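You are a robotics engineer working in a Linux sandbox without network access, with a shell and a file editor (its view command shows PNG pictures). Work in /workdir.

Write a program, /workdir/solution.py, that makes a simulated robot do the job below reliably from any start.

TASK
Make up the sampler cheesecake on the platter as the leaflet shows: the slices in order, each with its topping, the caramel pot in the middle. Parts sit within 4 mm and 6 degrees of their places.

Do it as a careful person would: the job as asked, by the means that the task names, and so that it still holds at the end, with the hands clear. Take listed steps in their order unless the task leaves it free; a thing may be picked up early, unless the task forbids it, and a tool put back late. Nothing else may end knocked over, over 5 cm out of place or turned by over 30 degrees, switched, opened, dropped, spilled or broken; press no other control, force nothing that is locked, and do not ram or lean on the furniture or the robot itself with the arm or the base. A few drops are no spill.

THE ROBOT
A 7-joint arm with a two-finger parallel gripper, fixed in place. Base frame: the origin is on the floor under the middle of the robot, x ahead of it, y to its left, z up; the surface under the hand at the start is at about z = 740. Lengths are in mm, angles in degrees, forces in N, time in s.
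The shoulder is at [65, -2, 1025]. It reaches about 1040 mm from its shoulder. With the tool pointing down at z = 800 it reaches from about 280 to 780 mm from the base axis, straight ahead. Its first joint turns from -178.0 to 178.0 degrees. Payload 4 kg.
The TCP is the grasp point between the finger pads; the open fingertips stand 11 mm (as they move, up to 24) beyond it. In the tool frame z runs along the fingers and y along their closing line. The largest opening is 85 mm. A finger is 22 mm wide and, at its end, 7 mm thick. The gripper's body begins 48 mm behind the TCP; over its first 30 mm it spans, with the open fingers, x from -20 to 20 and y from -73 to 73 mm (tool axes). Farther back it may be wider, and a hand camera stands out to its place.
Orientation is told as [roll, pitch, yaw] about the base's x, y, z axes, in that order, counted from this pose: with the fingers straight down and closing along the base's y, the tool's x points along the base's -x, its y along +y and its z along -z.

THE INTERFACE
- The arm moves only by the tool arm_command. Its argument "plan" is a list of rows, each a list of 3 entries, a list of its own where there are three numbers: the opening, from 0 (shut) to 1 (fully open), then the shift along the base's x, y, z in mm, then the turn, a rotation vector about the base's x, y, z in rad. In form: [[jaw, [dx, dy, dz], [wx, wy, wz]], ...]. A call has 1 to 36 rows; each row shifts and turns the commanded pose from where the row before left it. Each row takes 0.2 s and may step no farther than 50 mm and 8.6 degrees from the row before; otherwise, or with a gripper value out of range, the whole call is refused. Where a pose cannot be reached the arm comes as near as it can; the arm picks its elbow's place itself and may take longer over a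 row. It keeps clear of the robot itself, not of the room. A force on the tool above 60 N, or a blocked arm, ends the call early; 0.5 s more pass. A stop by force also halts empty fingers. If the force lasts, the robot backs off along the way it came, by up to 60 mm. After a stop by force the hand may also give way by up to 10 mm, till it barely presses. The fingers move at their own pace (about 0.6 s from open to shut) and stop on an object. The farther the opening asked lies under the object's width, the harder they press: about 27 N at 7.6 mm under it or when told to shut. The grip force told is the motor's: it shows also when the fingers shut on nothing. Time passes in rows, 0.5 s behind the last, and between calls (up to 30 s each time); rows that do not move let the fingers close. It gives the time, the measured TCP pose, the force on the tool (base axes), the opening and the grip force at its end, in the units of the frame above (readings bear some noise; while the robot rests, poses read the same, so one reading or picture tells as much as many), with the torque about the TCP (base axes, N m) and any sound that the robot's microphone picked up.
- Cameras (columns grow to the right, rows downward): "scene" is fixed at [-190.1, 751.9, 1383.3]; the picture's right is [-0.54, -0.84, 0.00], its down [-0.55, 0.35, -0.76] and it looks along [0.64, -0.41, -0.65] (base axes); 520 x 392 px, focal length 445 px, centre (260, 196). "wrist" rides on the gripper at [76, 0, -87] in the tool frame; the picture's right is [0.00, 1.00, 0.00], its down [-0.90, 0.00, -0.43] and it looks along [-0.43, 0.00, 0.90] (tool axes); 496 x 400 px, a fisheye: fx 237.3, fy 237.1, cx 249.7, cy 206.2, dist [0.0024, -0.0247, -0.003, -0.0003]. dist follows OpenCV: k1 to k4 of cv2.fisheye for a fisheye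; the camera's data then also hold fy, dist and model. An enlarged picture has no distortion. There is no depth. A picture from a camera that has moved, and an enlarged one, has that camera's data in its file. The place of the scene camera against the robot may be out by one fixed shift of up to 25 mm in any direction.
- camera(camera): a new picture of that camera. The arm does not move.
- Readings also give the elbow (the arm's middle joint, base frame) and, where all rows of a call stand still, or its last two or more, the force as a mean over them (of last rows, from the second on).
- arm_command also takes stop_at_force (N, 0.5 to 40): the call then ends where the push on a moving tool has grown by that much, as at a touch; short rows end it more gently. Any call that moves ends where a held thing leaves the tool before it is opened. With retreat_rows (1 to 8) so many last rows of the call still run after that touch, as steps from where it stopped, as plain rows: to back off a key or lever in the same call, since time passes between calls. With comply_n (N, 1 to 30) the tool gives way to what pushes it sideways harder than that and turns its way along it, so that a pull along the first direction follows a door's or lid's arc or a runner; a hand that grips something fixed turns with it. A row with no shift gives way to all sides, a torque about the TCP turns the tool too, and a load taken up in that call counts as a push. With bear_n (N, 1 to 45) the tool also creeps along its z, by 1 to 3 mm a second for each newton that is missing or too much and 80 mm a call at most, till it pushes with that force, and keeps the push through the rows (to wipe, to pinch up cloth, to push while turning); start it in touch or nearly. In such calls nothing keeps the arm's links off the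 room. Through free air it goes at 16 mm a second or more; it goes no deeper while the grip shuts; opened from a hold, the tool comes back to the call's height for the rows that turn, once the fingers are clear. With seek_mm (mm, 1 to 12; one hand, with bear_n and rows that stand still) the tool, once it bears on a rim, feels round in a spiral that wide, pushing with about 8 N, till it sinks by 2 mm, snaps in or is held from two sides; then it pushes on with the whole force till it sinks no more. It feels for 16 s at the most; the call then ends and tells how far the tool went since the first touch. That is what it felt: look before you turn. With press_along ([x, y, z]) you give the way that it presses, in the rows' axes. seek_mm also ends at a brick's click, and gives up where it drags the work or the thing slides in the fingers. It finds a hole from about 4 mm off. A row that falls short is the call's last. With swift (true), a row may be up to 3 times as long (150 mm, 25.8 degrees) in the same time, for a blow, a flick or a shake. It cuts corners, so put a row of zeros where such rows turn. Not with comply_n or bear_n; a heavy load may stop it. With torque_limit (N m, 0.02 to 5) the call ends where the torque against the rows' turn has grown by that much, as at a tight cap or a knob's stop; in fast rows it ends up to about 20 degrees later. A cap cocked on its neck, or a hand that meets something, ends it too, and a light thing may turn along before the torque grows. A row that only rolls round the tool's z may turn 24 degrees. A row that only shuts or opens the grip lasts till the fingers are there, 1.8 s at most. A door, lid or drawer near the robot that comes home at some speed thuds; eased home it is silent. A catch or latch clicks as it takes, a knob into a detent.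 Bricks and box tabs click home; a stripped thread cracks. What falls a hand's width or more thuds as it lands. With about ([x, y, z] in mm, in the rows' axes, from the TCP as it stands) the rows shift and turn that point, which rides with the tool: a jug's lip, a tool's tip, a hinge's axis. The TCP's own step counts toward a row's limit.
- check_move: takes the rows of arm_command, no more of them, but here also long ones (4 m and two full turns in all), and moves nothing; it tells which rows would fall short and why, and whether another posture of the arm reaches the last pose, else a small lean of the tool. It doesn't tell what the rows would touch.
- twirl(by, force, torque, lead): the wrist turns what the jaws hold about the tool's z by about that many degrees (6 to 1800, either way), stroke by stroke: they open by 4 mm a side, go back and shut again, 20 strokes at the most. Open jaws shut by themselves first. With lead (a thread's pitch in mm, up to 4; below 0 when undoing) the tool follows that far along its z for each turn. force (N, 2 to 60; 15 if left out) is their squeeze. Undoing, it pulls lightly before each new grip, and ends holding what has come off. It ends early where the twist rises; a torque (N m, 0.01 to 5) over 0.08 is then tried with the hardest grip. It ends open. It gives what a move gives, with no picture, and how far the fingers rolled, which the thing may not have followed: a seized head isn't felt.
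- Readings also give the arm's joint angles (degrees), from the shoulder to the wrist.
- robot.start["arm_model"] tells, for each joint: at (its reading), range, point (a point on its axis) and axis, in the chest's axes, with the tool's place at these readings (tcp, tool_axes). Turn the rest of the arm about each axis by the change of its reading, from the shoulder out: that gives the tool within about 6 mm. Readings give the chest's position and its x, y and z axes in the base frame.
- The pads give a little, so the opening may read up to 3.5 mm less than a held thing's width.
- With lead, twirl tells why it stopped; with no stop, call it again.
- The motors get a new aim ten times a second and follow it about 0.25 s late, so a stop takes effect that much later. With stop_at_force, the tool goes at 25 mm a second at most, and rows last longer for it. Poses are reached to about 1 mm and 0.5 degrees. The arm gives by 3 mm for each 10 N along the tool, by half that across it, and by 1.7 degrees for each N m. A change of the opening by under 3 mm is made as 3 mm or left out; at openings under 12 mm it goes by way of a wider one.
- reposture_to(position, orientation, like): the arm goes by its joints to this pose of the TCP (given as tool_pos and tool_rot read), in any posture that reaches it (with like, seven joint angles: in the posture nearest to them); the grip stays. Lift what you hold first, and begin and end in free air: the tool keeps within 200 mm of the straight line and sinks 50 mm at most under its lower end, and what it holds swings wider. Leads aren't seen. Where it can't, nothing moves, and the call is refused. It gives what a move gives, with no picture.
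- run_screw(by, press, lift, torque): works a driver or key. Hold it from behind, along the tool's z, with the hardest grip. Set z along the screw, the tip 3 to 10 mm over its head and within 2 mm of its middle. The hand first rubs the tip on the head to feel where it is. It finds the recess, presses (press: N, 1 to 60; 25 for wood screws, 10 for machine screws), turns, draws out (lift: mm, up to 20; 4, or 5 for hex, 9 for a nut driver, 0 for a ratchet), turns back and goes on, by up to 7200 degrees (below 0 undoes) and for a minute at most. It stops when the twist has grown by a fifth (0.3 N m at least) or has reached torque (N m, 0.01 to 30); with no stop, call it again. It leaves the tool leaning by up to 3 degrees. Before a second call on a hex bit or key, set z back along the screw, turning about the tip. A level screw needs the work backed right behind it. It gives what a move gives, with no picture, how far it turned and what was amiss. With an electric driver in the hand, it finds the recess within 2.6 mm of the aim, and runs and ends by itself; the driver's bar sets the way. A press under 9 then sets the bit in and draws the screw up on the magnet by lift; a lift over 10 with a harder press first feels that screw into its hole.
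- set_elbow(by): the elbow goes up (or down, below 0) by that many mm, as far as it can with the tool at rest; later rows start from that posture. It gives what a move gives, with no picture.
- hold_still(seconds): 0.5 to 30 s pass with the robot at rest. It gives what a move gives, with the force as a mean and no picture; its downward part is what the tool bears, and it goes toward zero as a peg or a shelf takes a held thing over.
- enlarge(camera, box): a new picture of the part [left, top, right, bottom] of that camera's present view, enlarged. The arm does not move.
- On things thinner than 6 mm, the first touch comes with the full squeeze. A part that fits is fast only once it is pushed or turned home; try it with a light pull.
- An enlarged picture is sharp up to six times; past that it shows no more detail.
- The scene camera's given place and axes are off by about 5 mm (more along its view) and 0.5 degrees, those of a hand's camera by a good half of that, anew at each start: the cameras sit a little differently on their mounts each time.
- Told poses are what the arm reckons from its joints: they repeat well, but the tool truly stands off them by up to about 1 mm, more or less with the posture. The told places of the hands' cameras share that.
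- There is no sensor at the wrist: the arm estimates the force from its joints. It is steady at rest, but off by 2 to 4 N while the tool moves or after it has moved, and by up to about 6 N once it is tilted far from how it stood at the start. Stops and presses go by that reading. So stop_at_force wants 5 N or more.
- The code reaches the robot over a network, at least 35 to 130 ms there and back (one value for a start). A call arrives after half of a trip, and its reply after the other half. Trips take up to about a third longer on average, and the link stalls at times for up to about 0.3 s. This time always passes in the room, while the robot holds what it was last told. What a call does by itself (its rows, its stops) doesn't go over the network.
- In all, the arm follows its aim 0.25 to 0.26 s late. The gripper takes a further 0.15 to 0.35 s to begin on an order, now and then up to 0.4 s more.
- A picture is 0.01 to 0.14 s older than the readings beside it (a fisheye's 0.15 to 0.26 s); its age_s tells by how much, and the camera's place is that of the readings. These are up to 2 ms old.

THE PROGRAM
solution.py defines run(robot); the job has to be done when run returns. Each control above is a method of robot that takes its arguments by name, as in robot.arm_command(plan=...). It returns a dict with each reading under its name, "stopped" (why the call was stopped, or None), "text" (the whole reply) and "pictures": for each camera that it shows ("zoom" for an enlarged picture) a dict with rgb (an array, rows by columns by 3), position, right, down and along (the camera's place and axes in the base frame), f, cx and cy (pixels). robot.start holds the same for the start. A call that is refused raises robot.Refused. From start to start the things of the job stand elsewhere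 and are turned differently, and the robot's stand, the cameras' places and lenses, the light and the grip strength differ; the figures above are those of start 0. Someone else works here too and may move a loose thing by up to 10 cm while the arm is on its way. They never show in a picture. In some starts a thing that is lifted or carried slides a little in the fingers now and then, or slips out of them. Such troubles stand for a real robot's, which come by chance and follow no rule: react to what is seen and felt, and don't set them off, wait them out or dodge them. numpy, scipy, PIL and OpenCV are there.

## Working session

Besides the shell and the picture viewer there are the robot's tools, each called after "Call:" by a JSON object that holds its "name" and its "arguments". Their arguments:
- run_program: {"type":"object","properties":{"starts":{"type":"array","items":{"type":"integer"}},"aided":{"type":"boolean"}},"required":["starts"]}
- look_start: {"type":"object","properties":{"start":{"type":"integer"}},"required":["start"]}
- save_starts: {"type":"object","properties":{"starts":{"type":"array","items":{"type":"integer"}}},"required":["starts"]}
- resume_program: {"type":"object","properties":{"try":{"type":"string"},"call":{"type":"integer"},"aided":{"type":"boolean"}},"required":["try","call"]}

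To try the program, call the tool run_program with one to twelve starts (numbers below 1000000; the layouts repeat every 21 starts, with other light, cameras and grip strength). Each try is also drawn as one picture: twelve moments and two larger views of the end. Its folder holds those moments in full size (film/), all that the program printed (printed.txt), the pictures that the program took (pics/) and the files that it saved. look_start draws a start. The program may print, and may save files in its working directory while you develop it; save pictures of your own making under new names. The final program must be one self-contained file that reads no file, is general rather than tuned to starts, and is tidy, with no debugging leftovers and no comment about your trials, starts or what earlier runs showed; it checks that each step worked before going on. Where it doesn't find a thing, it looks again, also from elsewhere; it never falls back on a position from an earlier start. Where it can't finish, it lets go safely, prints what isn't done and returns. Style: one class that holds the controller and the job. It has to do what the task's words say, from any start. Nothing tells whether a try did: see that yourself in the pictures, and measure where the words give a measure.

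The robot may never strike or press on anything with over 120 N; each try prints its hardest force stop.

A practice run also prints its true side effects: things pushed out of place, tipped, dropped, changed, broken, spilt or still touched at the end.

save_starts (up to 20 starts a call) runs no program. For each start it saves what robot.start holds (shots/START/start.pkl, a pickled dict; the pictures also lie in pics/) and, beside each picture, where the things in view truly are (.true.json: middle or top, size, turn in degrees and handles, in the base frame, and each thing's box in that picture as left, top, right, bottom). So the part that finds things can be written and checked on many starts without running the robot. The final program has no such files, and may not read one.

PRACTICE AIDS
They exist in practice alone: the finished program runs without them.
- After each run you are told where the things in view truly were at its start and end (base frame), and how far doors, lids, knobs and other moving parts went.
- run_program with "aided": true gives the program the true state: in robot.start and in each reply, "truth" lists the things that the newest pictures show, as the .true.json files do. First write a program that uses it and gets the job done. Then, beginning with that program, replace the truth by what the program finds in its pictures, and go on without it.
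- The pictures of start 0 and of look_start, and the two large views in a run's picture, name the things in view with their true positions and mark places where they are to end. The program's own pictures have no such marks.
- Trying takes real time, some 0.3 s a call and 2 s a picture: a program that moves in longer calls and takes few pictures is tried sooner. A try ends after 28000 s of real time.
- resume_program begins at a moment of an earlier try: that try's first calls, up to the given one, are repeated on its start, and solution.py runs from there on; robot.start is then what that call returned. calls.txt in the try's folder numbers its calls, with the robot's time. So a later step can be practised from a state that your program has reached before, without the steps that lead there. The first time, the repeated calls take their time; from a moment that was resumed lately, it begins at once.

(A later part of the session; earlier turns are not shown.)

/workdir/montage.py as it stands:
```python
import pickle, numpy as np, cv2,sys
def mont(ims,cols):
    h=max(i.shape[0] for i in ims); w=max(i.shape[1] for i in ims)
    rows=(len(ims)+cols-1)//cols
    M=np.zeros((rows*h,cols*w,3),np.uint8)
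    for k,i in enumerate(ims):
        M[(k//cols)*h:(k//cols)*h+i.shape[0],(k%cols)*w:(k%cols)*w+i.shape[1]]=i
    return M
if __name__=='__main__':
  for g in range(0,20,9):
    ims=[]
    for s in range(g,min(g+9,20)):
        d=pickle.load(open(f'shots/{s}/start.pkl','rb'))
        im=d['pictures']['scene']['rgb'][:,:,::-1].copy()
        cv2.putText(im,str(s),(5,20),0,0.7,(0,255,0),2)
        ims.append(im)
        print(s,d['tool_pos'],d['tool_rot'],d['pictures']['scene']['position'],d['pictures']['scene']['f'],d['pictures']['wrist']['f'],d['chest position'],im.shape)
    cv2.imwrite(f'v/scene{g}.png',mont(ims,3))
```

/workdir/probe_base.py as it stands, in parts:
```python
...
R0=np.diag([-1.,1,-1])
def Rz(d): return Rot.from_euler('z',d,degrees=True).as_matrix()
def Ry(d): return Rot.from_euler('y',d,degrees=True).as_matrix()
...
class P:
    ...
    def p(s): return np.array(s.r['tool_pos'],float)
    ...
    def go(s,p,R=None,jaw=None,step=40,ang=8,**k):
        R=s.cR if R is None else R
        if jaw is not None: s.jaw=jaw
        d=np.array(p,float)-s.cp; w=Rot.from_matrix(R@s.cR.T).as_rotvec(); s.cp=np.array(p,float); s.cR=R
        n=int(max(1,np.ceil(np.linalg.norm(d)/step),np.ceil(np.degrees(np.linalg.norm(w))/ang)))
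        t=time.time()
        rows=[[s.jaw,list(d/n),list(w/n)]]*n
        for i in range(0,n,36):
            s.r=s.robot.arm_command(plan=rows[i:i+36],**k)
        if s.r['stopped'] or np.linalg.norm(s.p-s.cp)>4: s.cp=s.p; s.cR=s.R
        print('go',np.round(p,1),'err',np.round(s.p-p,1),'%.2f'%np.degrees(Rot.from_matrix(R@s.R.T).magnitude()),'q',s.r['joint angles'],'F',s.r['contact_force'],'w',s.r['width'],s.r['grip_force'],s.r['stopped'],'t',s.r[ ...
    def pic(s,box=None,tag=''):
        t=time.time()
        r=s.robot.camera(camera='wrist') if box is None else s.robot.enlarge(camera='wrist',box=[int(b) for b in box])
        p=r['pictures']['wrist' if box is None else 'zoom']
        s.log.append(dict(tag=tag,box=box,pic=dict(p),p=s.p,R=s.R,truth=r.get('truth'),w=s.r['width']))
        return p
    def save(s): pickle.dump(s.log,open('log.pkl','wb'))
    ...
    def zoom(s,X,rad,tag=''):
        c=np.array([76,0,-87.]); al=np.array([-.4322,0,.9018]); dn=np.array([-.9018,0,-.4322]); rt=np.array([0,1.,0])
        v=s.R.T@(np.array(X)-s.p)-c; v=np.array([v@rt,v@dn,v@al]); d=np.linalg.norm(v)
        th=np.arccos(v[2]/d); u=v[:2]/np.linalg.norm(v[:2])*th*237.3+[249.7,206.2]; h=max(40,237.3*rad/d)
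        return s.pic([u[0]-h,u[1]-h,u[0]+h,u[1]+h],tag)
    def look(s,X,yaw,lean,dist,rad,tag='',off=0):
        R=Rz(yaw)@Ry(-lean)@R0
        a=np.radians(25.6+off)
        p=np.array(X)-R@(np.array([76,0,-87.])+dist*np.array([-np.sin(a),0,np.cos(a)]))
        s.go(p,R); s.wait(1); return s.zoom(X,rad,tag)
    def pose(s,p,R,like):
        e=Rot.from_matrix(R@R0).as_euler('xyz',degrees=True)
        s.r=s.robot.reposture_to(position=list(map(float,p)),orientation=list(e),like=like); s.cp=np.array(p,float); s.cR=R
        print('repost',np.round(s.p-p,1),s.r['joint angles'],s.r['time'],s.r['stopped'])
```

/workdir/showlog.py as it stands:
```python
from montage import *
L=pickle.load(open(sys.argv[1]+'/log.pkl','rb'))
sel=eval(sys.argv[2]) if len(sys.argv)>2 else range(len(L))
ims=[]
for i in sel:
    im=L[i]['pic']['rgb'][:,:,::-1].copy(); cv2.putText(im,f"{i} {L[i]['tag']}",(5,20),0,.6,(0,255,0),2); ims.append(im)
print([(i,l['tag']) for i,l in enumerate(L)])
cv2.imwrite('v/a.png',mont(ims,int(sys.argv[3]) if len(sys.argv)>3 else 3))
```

```bash
cd /workdir; head -9 runs/008_start0/printed.txt | cut -c1-700; python3 showlog.py runs/008_start0 "[0,1,2,3,5,10]" 3
```

```text
go [ 225.8  404.5 1100. ] err [ 0.  -0.9  0.5] 0.10 q [66.4, 16.9, -1.5, 76.3, 0.4, 86.7, 112.1] F [0.5, 1.2, 0.1] w 85.0 0.1 None t 1.1 
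repost [ 0.2 -0.4 -0.3] [40.2, 5.0, -3.3, 108.5, 0.3, 41.5, 0.0] 7.6 None
go [ 390.   313.7 1039. ] err [ 0.1 -0.5 -0. ] 0.11 q [40.2, 5.0, -3.3, 108.5, 0.3, 41.5, 0.0] F [1.2, 0.4, -1.3] w 85.0 0.1 None t 8.3 
go [ 210.9  502.1 1039. ] err [-0.6 -0.2 -0. ] 0.18 q [71.0, 17.6, -15.1, 93.0, 26.2, 53.4, -53.8] F [1.0, 0.1, -0.8] w 85.0 0.1 None t 11.7 
go [ 569.1  125.2 1039. ] err [0.6 1.  0.6] 0.05 q [5.2, 16.7, 0.7, 93.4, -20.1, 51.7, 49.0] F [2.5, -0.4, -1.9] w 85.0 0.0 None t 16.9 
{'stopped': None, 'text': 'would fall short: row 1, 2, 3 (row 1: joint 4 at its end (1 is at the shoulder); short by 301.0 mm and 0.0 degrees; another posture of the arm reaches the last pose)', 'would fall short': 'row 1, 2, 3 (row 1: joint 4 at its end (1 is at the shoulder); short by 301.0 mm and 0.0 degrees; another posture of the arm reaches the last pose)', 'pictures': {}}
{'stopped': None, 'text': 'every row is in reach', 'every row is in reach': '', 'pictures': {}}
go [520  60 900] err [ 0.   0.1 -0.7] 0.22 q [14.6, 29.6, 10.9, 96.1, -6.5, 54.9, 28.8] F [0.6, 1.1, 0.3] w 85.0 0.0 None t 20.6 
go [520  60 775] err [0.3 0.1 0.1] 0.32 q [12.7, 41.7, 8.1, 102.6, -9.0, 36.4, 30.4] F [2.6, 0.1, -0.5] w 20.7 0.1 None t 22.4 
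[(0, 'fish'), (1, 'survey'), (2, 'survey'), (3, 'survey'), (4, 'fish'), (5, 'survey'), (6, 'survey'), (7, 'fish'), (8, 'survey'), (9, 'survey'), (10, 'fing'), (11, 'fing')]
```

View /workdir/v/a.png

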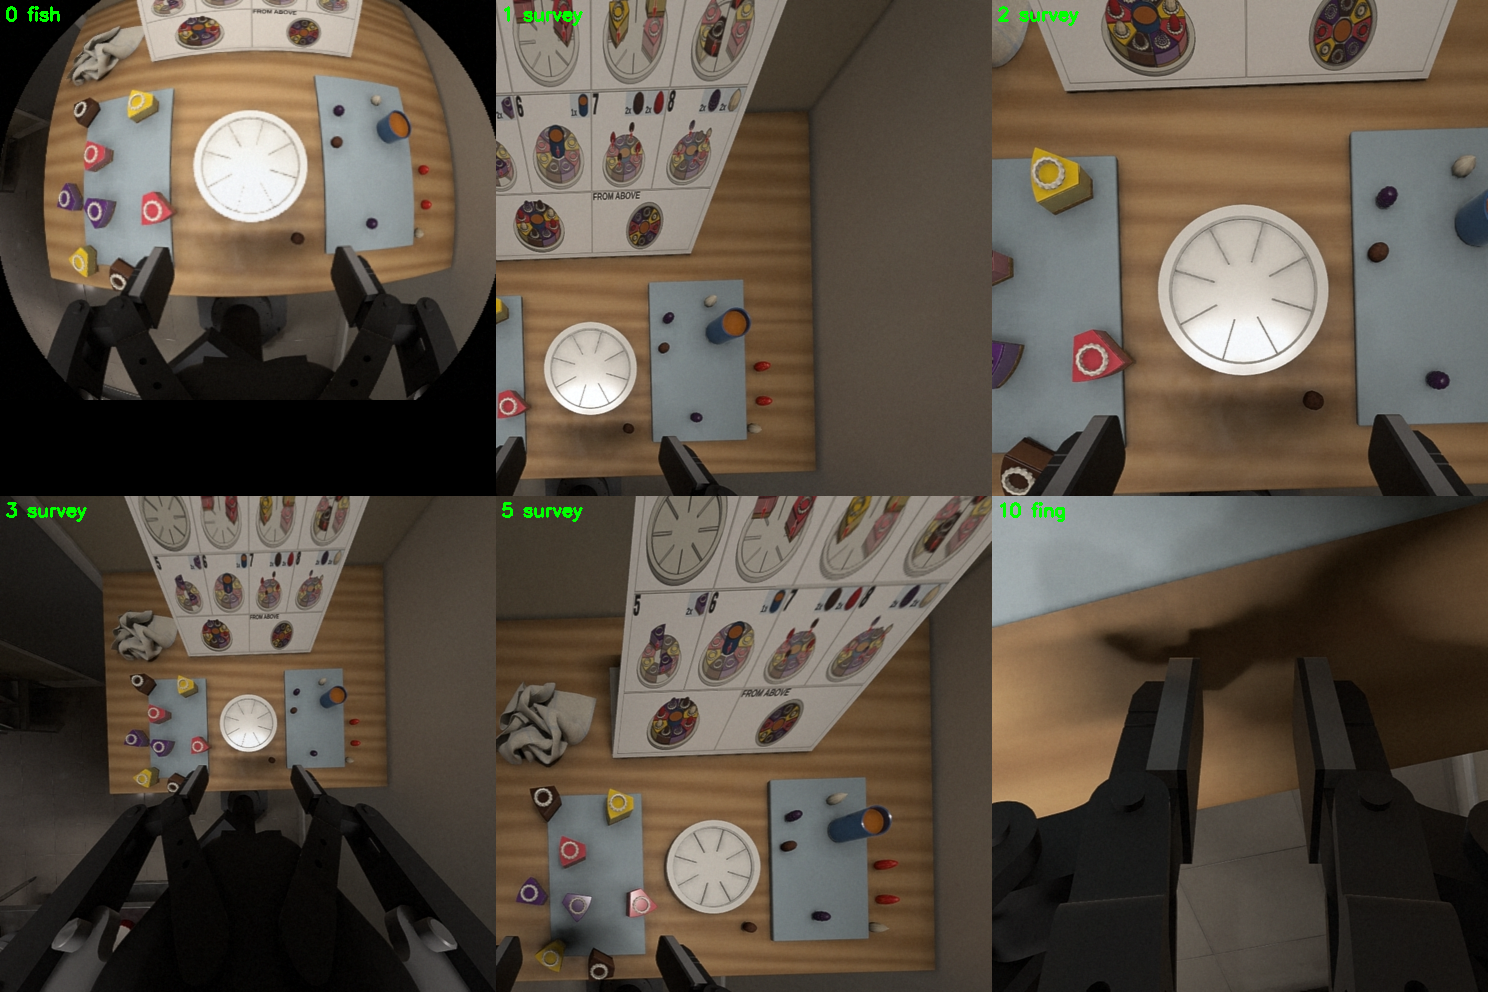

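```bash
cd /workdir; df -h . | tail -1; python3 - <<'E'
s=open('/workdir/probe_base.py').read()
s=s.replace("        print('go'","        if np.linalg.norm(s.p-p)>4 or s.r['stopped']: print('go'")
s=s.replace("s.log.append(dict(tag=tag,box=box,pic=dict(p),","s.log.append(dict(tag=tag,box=box,pic={k:v for k,v in p.items() if k!='rgb'},")
s=s.replace("rows=[[s.jaw,list(d/n),list(w/n)]]*n","rows=[[s.jaw,list(d/n),list(w/n)]]*n+[[s.jaw,[0,0,0],[0,0,0]]]*2; n+=2")
open('/workdir/probe_base2.py','w').write(s)
E
cat probe_base2.py > solution.py; cat >> solution.py <<'E'
def run(robot):
    s=P(robot)
    pl=np.array([t for t in robot.start['truth'] if 'platter' in t['name']][0]['centre'])
    az=np.degrees(np.arctan2(pl[1],pl[0]-60)); F=Rz(az)
    def station(cam,az):
        R=Rz(az+180)@Ry(25)@R0
        return cam-R@[76,0,-87],R
    s.go(s.p*[1,1,0]+[0,0,1100],jaw=0)
    s.pose(*station(pl*[1,1,0]+F@[-70,0,1150],az),[az,0,0,90,0,60,0])
    s.go(s.cp); s.pic([125,80,375,330],'first')
    things={}
    for a,b in ((-150,105),(-150,315),(50,315),(50,105),(50,-105),(50,-315),(-150,-315),(-150,-105)):
        s.go(*station(pl*[1,1,0]+F@[a,b,1150],az)); s.pic([130,70,370,310],'survey')
        for t in s.log[-1]['truth']: things[(t['name'],round(t['centre'][0]/3),round(t['centre'][1]/3))]=t
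    s.go(s.cp,jaw=1)
    for yaw,lean,dist in ((180,-20,330),(180,0,240),(90,0,240),(30,0,240),(270,0,240),(330,0,240)):
        if yaw==270: s.go(s.cp,Rz(az+180)@R0)
        s.look(pl,az+yaw,lean,dist,105,'platter')
    s.go([*pl[:2],830],Rz(az+180)@R0); s.zoom(s.p,65,'fingers')
    s.go([*pl[:2],790],jaw=.3); s.go([*pl[:2],772.5],step=6); print('touch',s.p,s.r['contact_force'],s.r['width']); s.log[-1]['touch']=(s.p,s.r['contact_force'],s.r['width'])
    s.go([*pl[:2],880],jaw=0)
    T=sorted(things.values(),key=lambda t:np.arctan2(t['centre'][1],t['centre'][0]-60)); k=int(pl[0])
    for t in T:
        n=t['name']; X=np.array(t['centre'])
        if 'board' in n or 'platter' in n or 'leaf' in n or 'cloth' in n: print(t); continue
        k+=1
        if 'slice' in n and t['tilt']==0 and k%3: continue
        a=np.degrees(np.arctan2(X[1],X[0]-60))
        for off in ((20,-130),(-120,0),(20,130)):
            s.go(*station(X*[1,1,0]+Rz(a)@[*off,970],a)); s.zoom(X,48 if 'slice' in n or 'pot' in n else 20,n); s.log[-1]['thing']=t
    s.save()
E
```

```text
/dev/vda        252G  1.5G   80G   2% /
```

Call:
{"name": "run_program", "arguments": {"starts": [0,3,7], "aided": true}}

```text
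start 0: the program crashed; ended at 64 s after 42 calls; force stops 0; side effects: none; picture: runs/009_start0/film.png
truly, at the start (base frame, mm): ribbed platter middle [464.0, 384.0, 748.0], turned -41.0 degrees; strawberry cheesecake slice middle [302.0, 449.0, 771.0], turned -116.0 degrees; lemon cheesecake slice middle [112.0, 502.0, 771.0], turned -170.0 degrees; chocolate cheesecake slice middle [324.0, 719.0, 771.0], turned 163.0 degrees; blackberry cheesecake slice middle [169.0, 613.0, 761.0], turned 102.0 degrees; strawberry cheesecake slice middle [285.0, 611.0, 771.0], turned 135.0 degrees; lemon cheesecake slice middle [413.0, 607.0, 771.0], turned 135.0 degrees; chocolate cheesecake slice middle [157.0, 414.0, 767.0], turned 125.0 degrees; blackberry cheesecake slice middle [214.0, 536.0, 771.0], turned -77.0 degrees; meringue middle [735.0, 299.0, 763.0], turned -55.0 degrees; truffle middle [428.0, 238.0, 750.0], turned -153.0 degrees; strawberry middle [716.0, 125.0, 753.0], turned -39.0 degrees; truffle middle [598.0, 303.0, 761.0], turned -102.0 degrees; blackberry middle [649.0, 338.0, 761.0], turned 79.0 degrees; caramel pot middle [704.0, 242.0, 775.0], turned 55.0 degrees; slice board middle [286.0, 548.0, 745.0], turned -45.0 degrees
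truly, at the end (base frame, mm): ribbed platter middle [464.0, 384.0, 748.0], turned -41.0 degrees; strawberry cheesecake slice middle [302.0, 449.0, 771.0], turned -116.0 degrees; lemon cheesecake slice middle [112.0, 502.0, 771.0], turned -170.0 degrees; chocolate cheesecake slice middle [324.0, 719.0, 771.0], turned 163.0 degrees; blackberry cheesecake slice middle [169.0, 613.0, 761.0], turned 102.0 degrees; strawberry cheesecake slice middle [285.0, 611.0, 771.0], turned 135.0 degrees; lemon cheesecake slice middle [413.0, 607.0, 771.0], turned 135.0 degrees; chocolate cheesecake slice middle [157.0, 414.0, 767.0], turned 125.0 degrees; blackberry cheesecake slice middle [214.0, 536.0, 771.0], turned -77.0 degrees; strawberry middle [666.0, 72.0, 753.0], turned -161.0 degrees; meringue middle [735.0, 299.0, 763.0], turned -55.0 degrees; truffle middle [428.0, 238.0, 750.0], turned -153.0 degrees; blackberry middle [540.0, 156.0, 761.0], turned 118.0 degrees; strawberry middle [716.0, 125.0, 753.0], turned -39.0 degrees; meringue middle [611.0, 45.0, 753.0], turned -42.0 degrees; truffle middle [598.0, 303.0, 761.0], turned -102.0 degrees
repost [ 0.1 -0.1 -0.4] [41.4, 5.0, -2.1, 108.4, 0.2, 41.6, -0.1] 8.0 None
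Traceback (most recent call last):
  File "solution.py", line 66, in run
    s.go([*pl[:2],830],Rz(az+180)@R0); s.zoom(s.p,65,'fingers')
                                       ~~~~~~^^^^^^^^^^^^^^^^^^
  File "solution.py", line 38, in zoom
    return s.pic([u[0]-h,u[1]-h,u[0]+h,u[1]+h],tag)
           ~~~~~^^^^^^^^^^^^^^^^^^^^^^^^^^^^^^^^^^^
  File "solution.py", line 27, in pic
    r=s.robot.camera(camera='wrist') if box is None else s.robot.enlarge(camera='wrist',box=[int(b) for b in box])
                                                         ~~~~~~~~~~~~~~~^^^^^^^^^^^^^^^^^^^^^^^^^^^^^^^^^^^^^^^^^^
Refused: 404 is not a number from 0 to 400

start 3: the program crashed; ended at 64 s after 42 calls; force stops 0; side effects: none; picture: runs/009_start3/film.png
truly, at the start (base frame, mm): ribbed platter middle [570.0, -105.0, 748.0], turned -91.0 degrees; strawberry cheesecake slice middle [512.0, 48.0, 771.0], turned -100.0 degrees; lemon cheesecake slice middle [403.0, 196.0, 771.0], turned -127.0 degrees; chocolate cheesecake slice middle [679.0, 175.0, 771.0], turned 87.0 degrees; blackberry cheesecake slice middle [687.0, 267.0, 761.0], turned -122.0 degrees; strawberry cheesecake slice middle [592.0, 179.0, 771.0], turned 87.0 degrees; lemon cheesecake slice middle [574.0, 258.0, 765.0], turned -168.0 degrees; chocolate cheesecake slice middle [379.0, 89.0, 771.0], turned 100.0 degrees; blackberry cheesecake slice middle [509.0, 144.0, 771.0], turned -56.0 degrees; strawberry middle [471.0, -448.0, 753.0], turned -66.0 degrees; meringue middle [479.0, -313.0, 763.0], turned 152.0 degrees; truffle middle [359.0, -371.0, 751.0], turned -10.0 degrees; blackberry middle [341.0, -306.0, 750.0], turned 78.0 degrees; strawberry middle [475.0, -357.0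, 763.0], turned 4.0 degrees; meringue middle [392.0, -256.0, 763.0], turned -10.0 degrees; truffle middle [624.0, -268.0, 761.0], turned -97.0 degrees
truly, at the end (base frame, mm): ribbed platter middle [570.0, -105.0, 748.0], turned -91.0 degrees; strawberry cheesecake slice middle [512.0, 48.0, 771.0], turned -100.0 degrees; lemon cheesecake slice middle [403.0, 196.0, 771.0], turned -127.0 degrees; chocolate cheesecake slice middle [679.0, 175.0, 771.0], turned 87.0 degrees; blackberry cheesecake slice middle [687.0, 267.0, 761.0], turned -122.0 degrees; strawberry cheesecake slice middle [592.0, 179.0, 771.0], turned 87.0 degrees; lemon cheesecake slice middle [574.0, 258.0, 765.0], turned -168.0 degrees; chocolate cheesecake slice middle [379.0, 89.0, 771.0], turned 100.0 degrees; blackberry cheesecake slice middle [509.0, 144.0, 771.0], turned -56.0 degrees; strawberry middle [471.0, -448.0, 753.0], turned -66.0 degrees; meringue middle [479.0, -313.0, 763.0], turned 152.0 degrees; truffle middle [359.0, -371.0, 751.0], turned -11.0 degrees; blackberry middle [341.0, -306.0, 750.0], turned 78.0 degrees; strawberry middle [475.0, -357.0, 763.0], turned 4.0 degrees; truffle middle [624.0, -268.0, 761.0], turned -97.0 degrees; blackberry middle [683.0, -391.0, 761.0], turned -39.0 degrees
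repost [-0.1  0.2 -0.2] [-44.3, 1.0, -32.7, 112.9, 0.9, 41.3, -0.4] 8.8 None
Traceback (most recent call last):
  File "solution.py", line 66, in run
    s.go([*pl[:2],830],Rz(az+180)@R0); s.zoom(s.p,65,'fingers')
                                       ~~~~~~^^^^^^^^^^^^^^^^^^
  File "solution.py", line 38, in zoom
    return s.pic([u[0]-h,u[1]-h,u[0]+h,u[1]+h],tag)
           ~~~~~^^^^^^^^^^^^^^^^^^^^^^^^^^^^^^^^^^^
  File "solution.py", line 27, in pic
    r=s.robot.camera(camera='wrist') if box is None else s.robot.enlarge(camera='wrist',box=[int(b) for b in box])
                                                         ~~~~~~~~~~~~~~~^^^^^^^^^^^^^^^^^^^^^^^^^^^^^^^^^^^^^^^^^^
Refused: 404 is not a number from 0 to 400

start 7: the program crashed; ended at 65 s after 42 calls; force stops 0; side effects: none; picture: runs/009_start7/film.png
truly, at the start (base frame, mm): ribbed platter middle [476.0, 335.0, 748.0], turned -139.0 degrees; strawberry cheesecake slice middle [460.0, 552.0, 771.0], turned 166.0 degrees; lemon cheesecake slice middle [198.0, 446.0, 771.0], turned 138.0 degrees; chocolate cheesecake slice middle [440.0, 646.0, 769.0], turned 127.0 degrees; blackberry cheesecake slice middle [340.0, 444.0, 771.0], turned -9.0 degrees; strawberry cheesecake slice middle [386.0, 703.0, 767.0], turned -69.0 degrees; lemon cheesecake slice middle [259.0, 640.0, 761.0], turned -33.0 degrees; chocolate cheesecake slice middle [244.0, 353.0, 771.0], turned 4.0 degrees; blackberry cheesecake slice middle [322.0, 576.0, 771.0], turned 170.0 degrees; strawberry middle [760.0, 313.0, 763.0], turned -73.0 degrees; meringue middle [602.0, 188.0, 763.0], turned 83.0 degrees; truffle middle [457.0, 193.0, 750.0], turned 52.0 degrees; blackberry middle [630.0,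 40.0, 761.0], turned 169.0 degrees; strawberry middle [766.0, 237.0, 763.0], turned 93.0 degrees; meringue middle [619.0, -16.0, 753.0], turned -132.0 degrees; truffle middle [662.0, 112.0, 761.0], turned -68.0 degrees
truly, at the end (base frame, mm): ribbed platter middle [476.0, 335.0, 748.0], turned -139.0 degrees; strawberry cheesecake slice middle [460.0, 552.0, 771.0], turned 166.0 degrees; lemon cheesecake slice middle [198.0, 446.0, 771.0], turned 138.0 degrees; chocolate cheesecake slice middle [440.0, 646.0, 769.0], turned 127.0 degrees; blackberry cheesecake slice middle [340.0, 444.0, 771.0], turned -9.0 degrees; strawberry cheesecake slice middle [386.0, 703.0, 767.0], turned -69.0 degrees; lemon cheesecake slice middle [259.0, 640.0, 761.0], turned -33.0 degrees; chocolate cheesecake slice middle [244.0, 353.0, 771.0], turned 4.0 degrees; blackberry cheesecake slice middle [322.0, 576.0, 771.0], turned 170.0 degrees; strawberry middle [760.0, 313.0, 763.0], turned -73.0 degrees; meringue middle [602.0, 188.0, 763.0], turned 83.0 degrees; truffle middle [457.0, 193.0, 750.0], turned 52.0 degrees; blackberry middle [630.0, 40.0, 761.0], turned 169.0 degrees; meringue middle [619.0, -16.0, 753.0], turned -132.0 degrees; truffle middle [662.0, 112.0, 761.0], turned -68.0 degrees; blackberry middle [710.0, 58.0, 751.0], turned -136.0 degrees
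repost [0.  0.3 0.5] [30.1, 2.0, -9.0, 111.6, 0.9, 41.3, -0.5] 8.4 None
Traceback (most recent call last):
  File "solution.py", line 66, in run
    s.go([*pl[:2],830],Rz(az+180)@R0); s.zoom(s.p,65,'fingers')
                                       ~~~~~~^^^^^^^^^^^^^^^^^^
  File "solution.py", line 38, in zoom
    return s.pic([u[0]-h,u[1]-h,u[0]+h,u[1]+h],tag)
           ~~~~~^^^^^^^^^^^^^^^^^^^^^^^^^^^^^^^^^^^
  File "solution.py", line 27, in pic
    r=s.robot.camera(camera='wrist') if box is None else s.robot.enlarge(camera='wrist',box=[int(b) for b in box])
                                                         ~~~~~~~~~~~~~~~^^^^^^^^^^^^^^^^^^^^^^^^^^^^^^^^^^^^^^^^^^
Refused: 404 is not a number from 0 to 400
```

```bash
cd /workdir; sed -i 's/return s.pic(\[u\[0\]-h,u\[1\]-h,u\[0\]+h,u\[1\]+h\],tag)/return s.pic(np.clip([u[0]-h,u[1]-h,u[0]+h,u[1]+h],0,[496,400,496,400]),tag)/' solution.py; sed -i "s/s.zoom(s.p,65,'fingers')/s.pic([125,150,375,400],'fingers')/; s/or 'cloth' in n: print(t); continue/or 'cloth' in n: continue/" solution.py; cp solution.py collect1.py; rm -rf runs/009*
```

```text
(no output)
```

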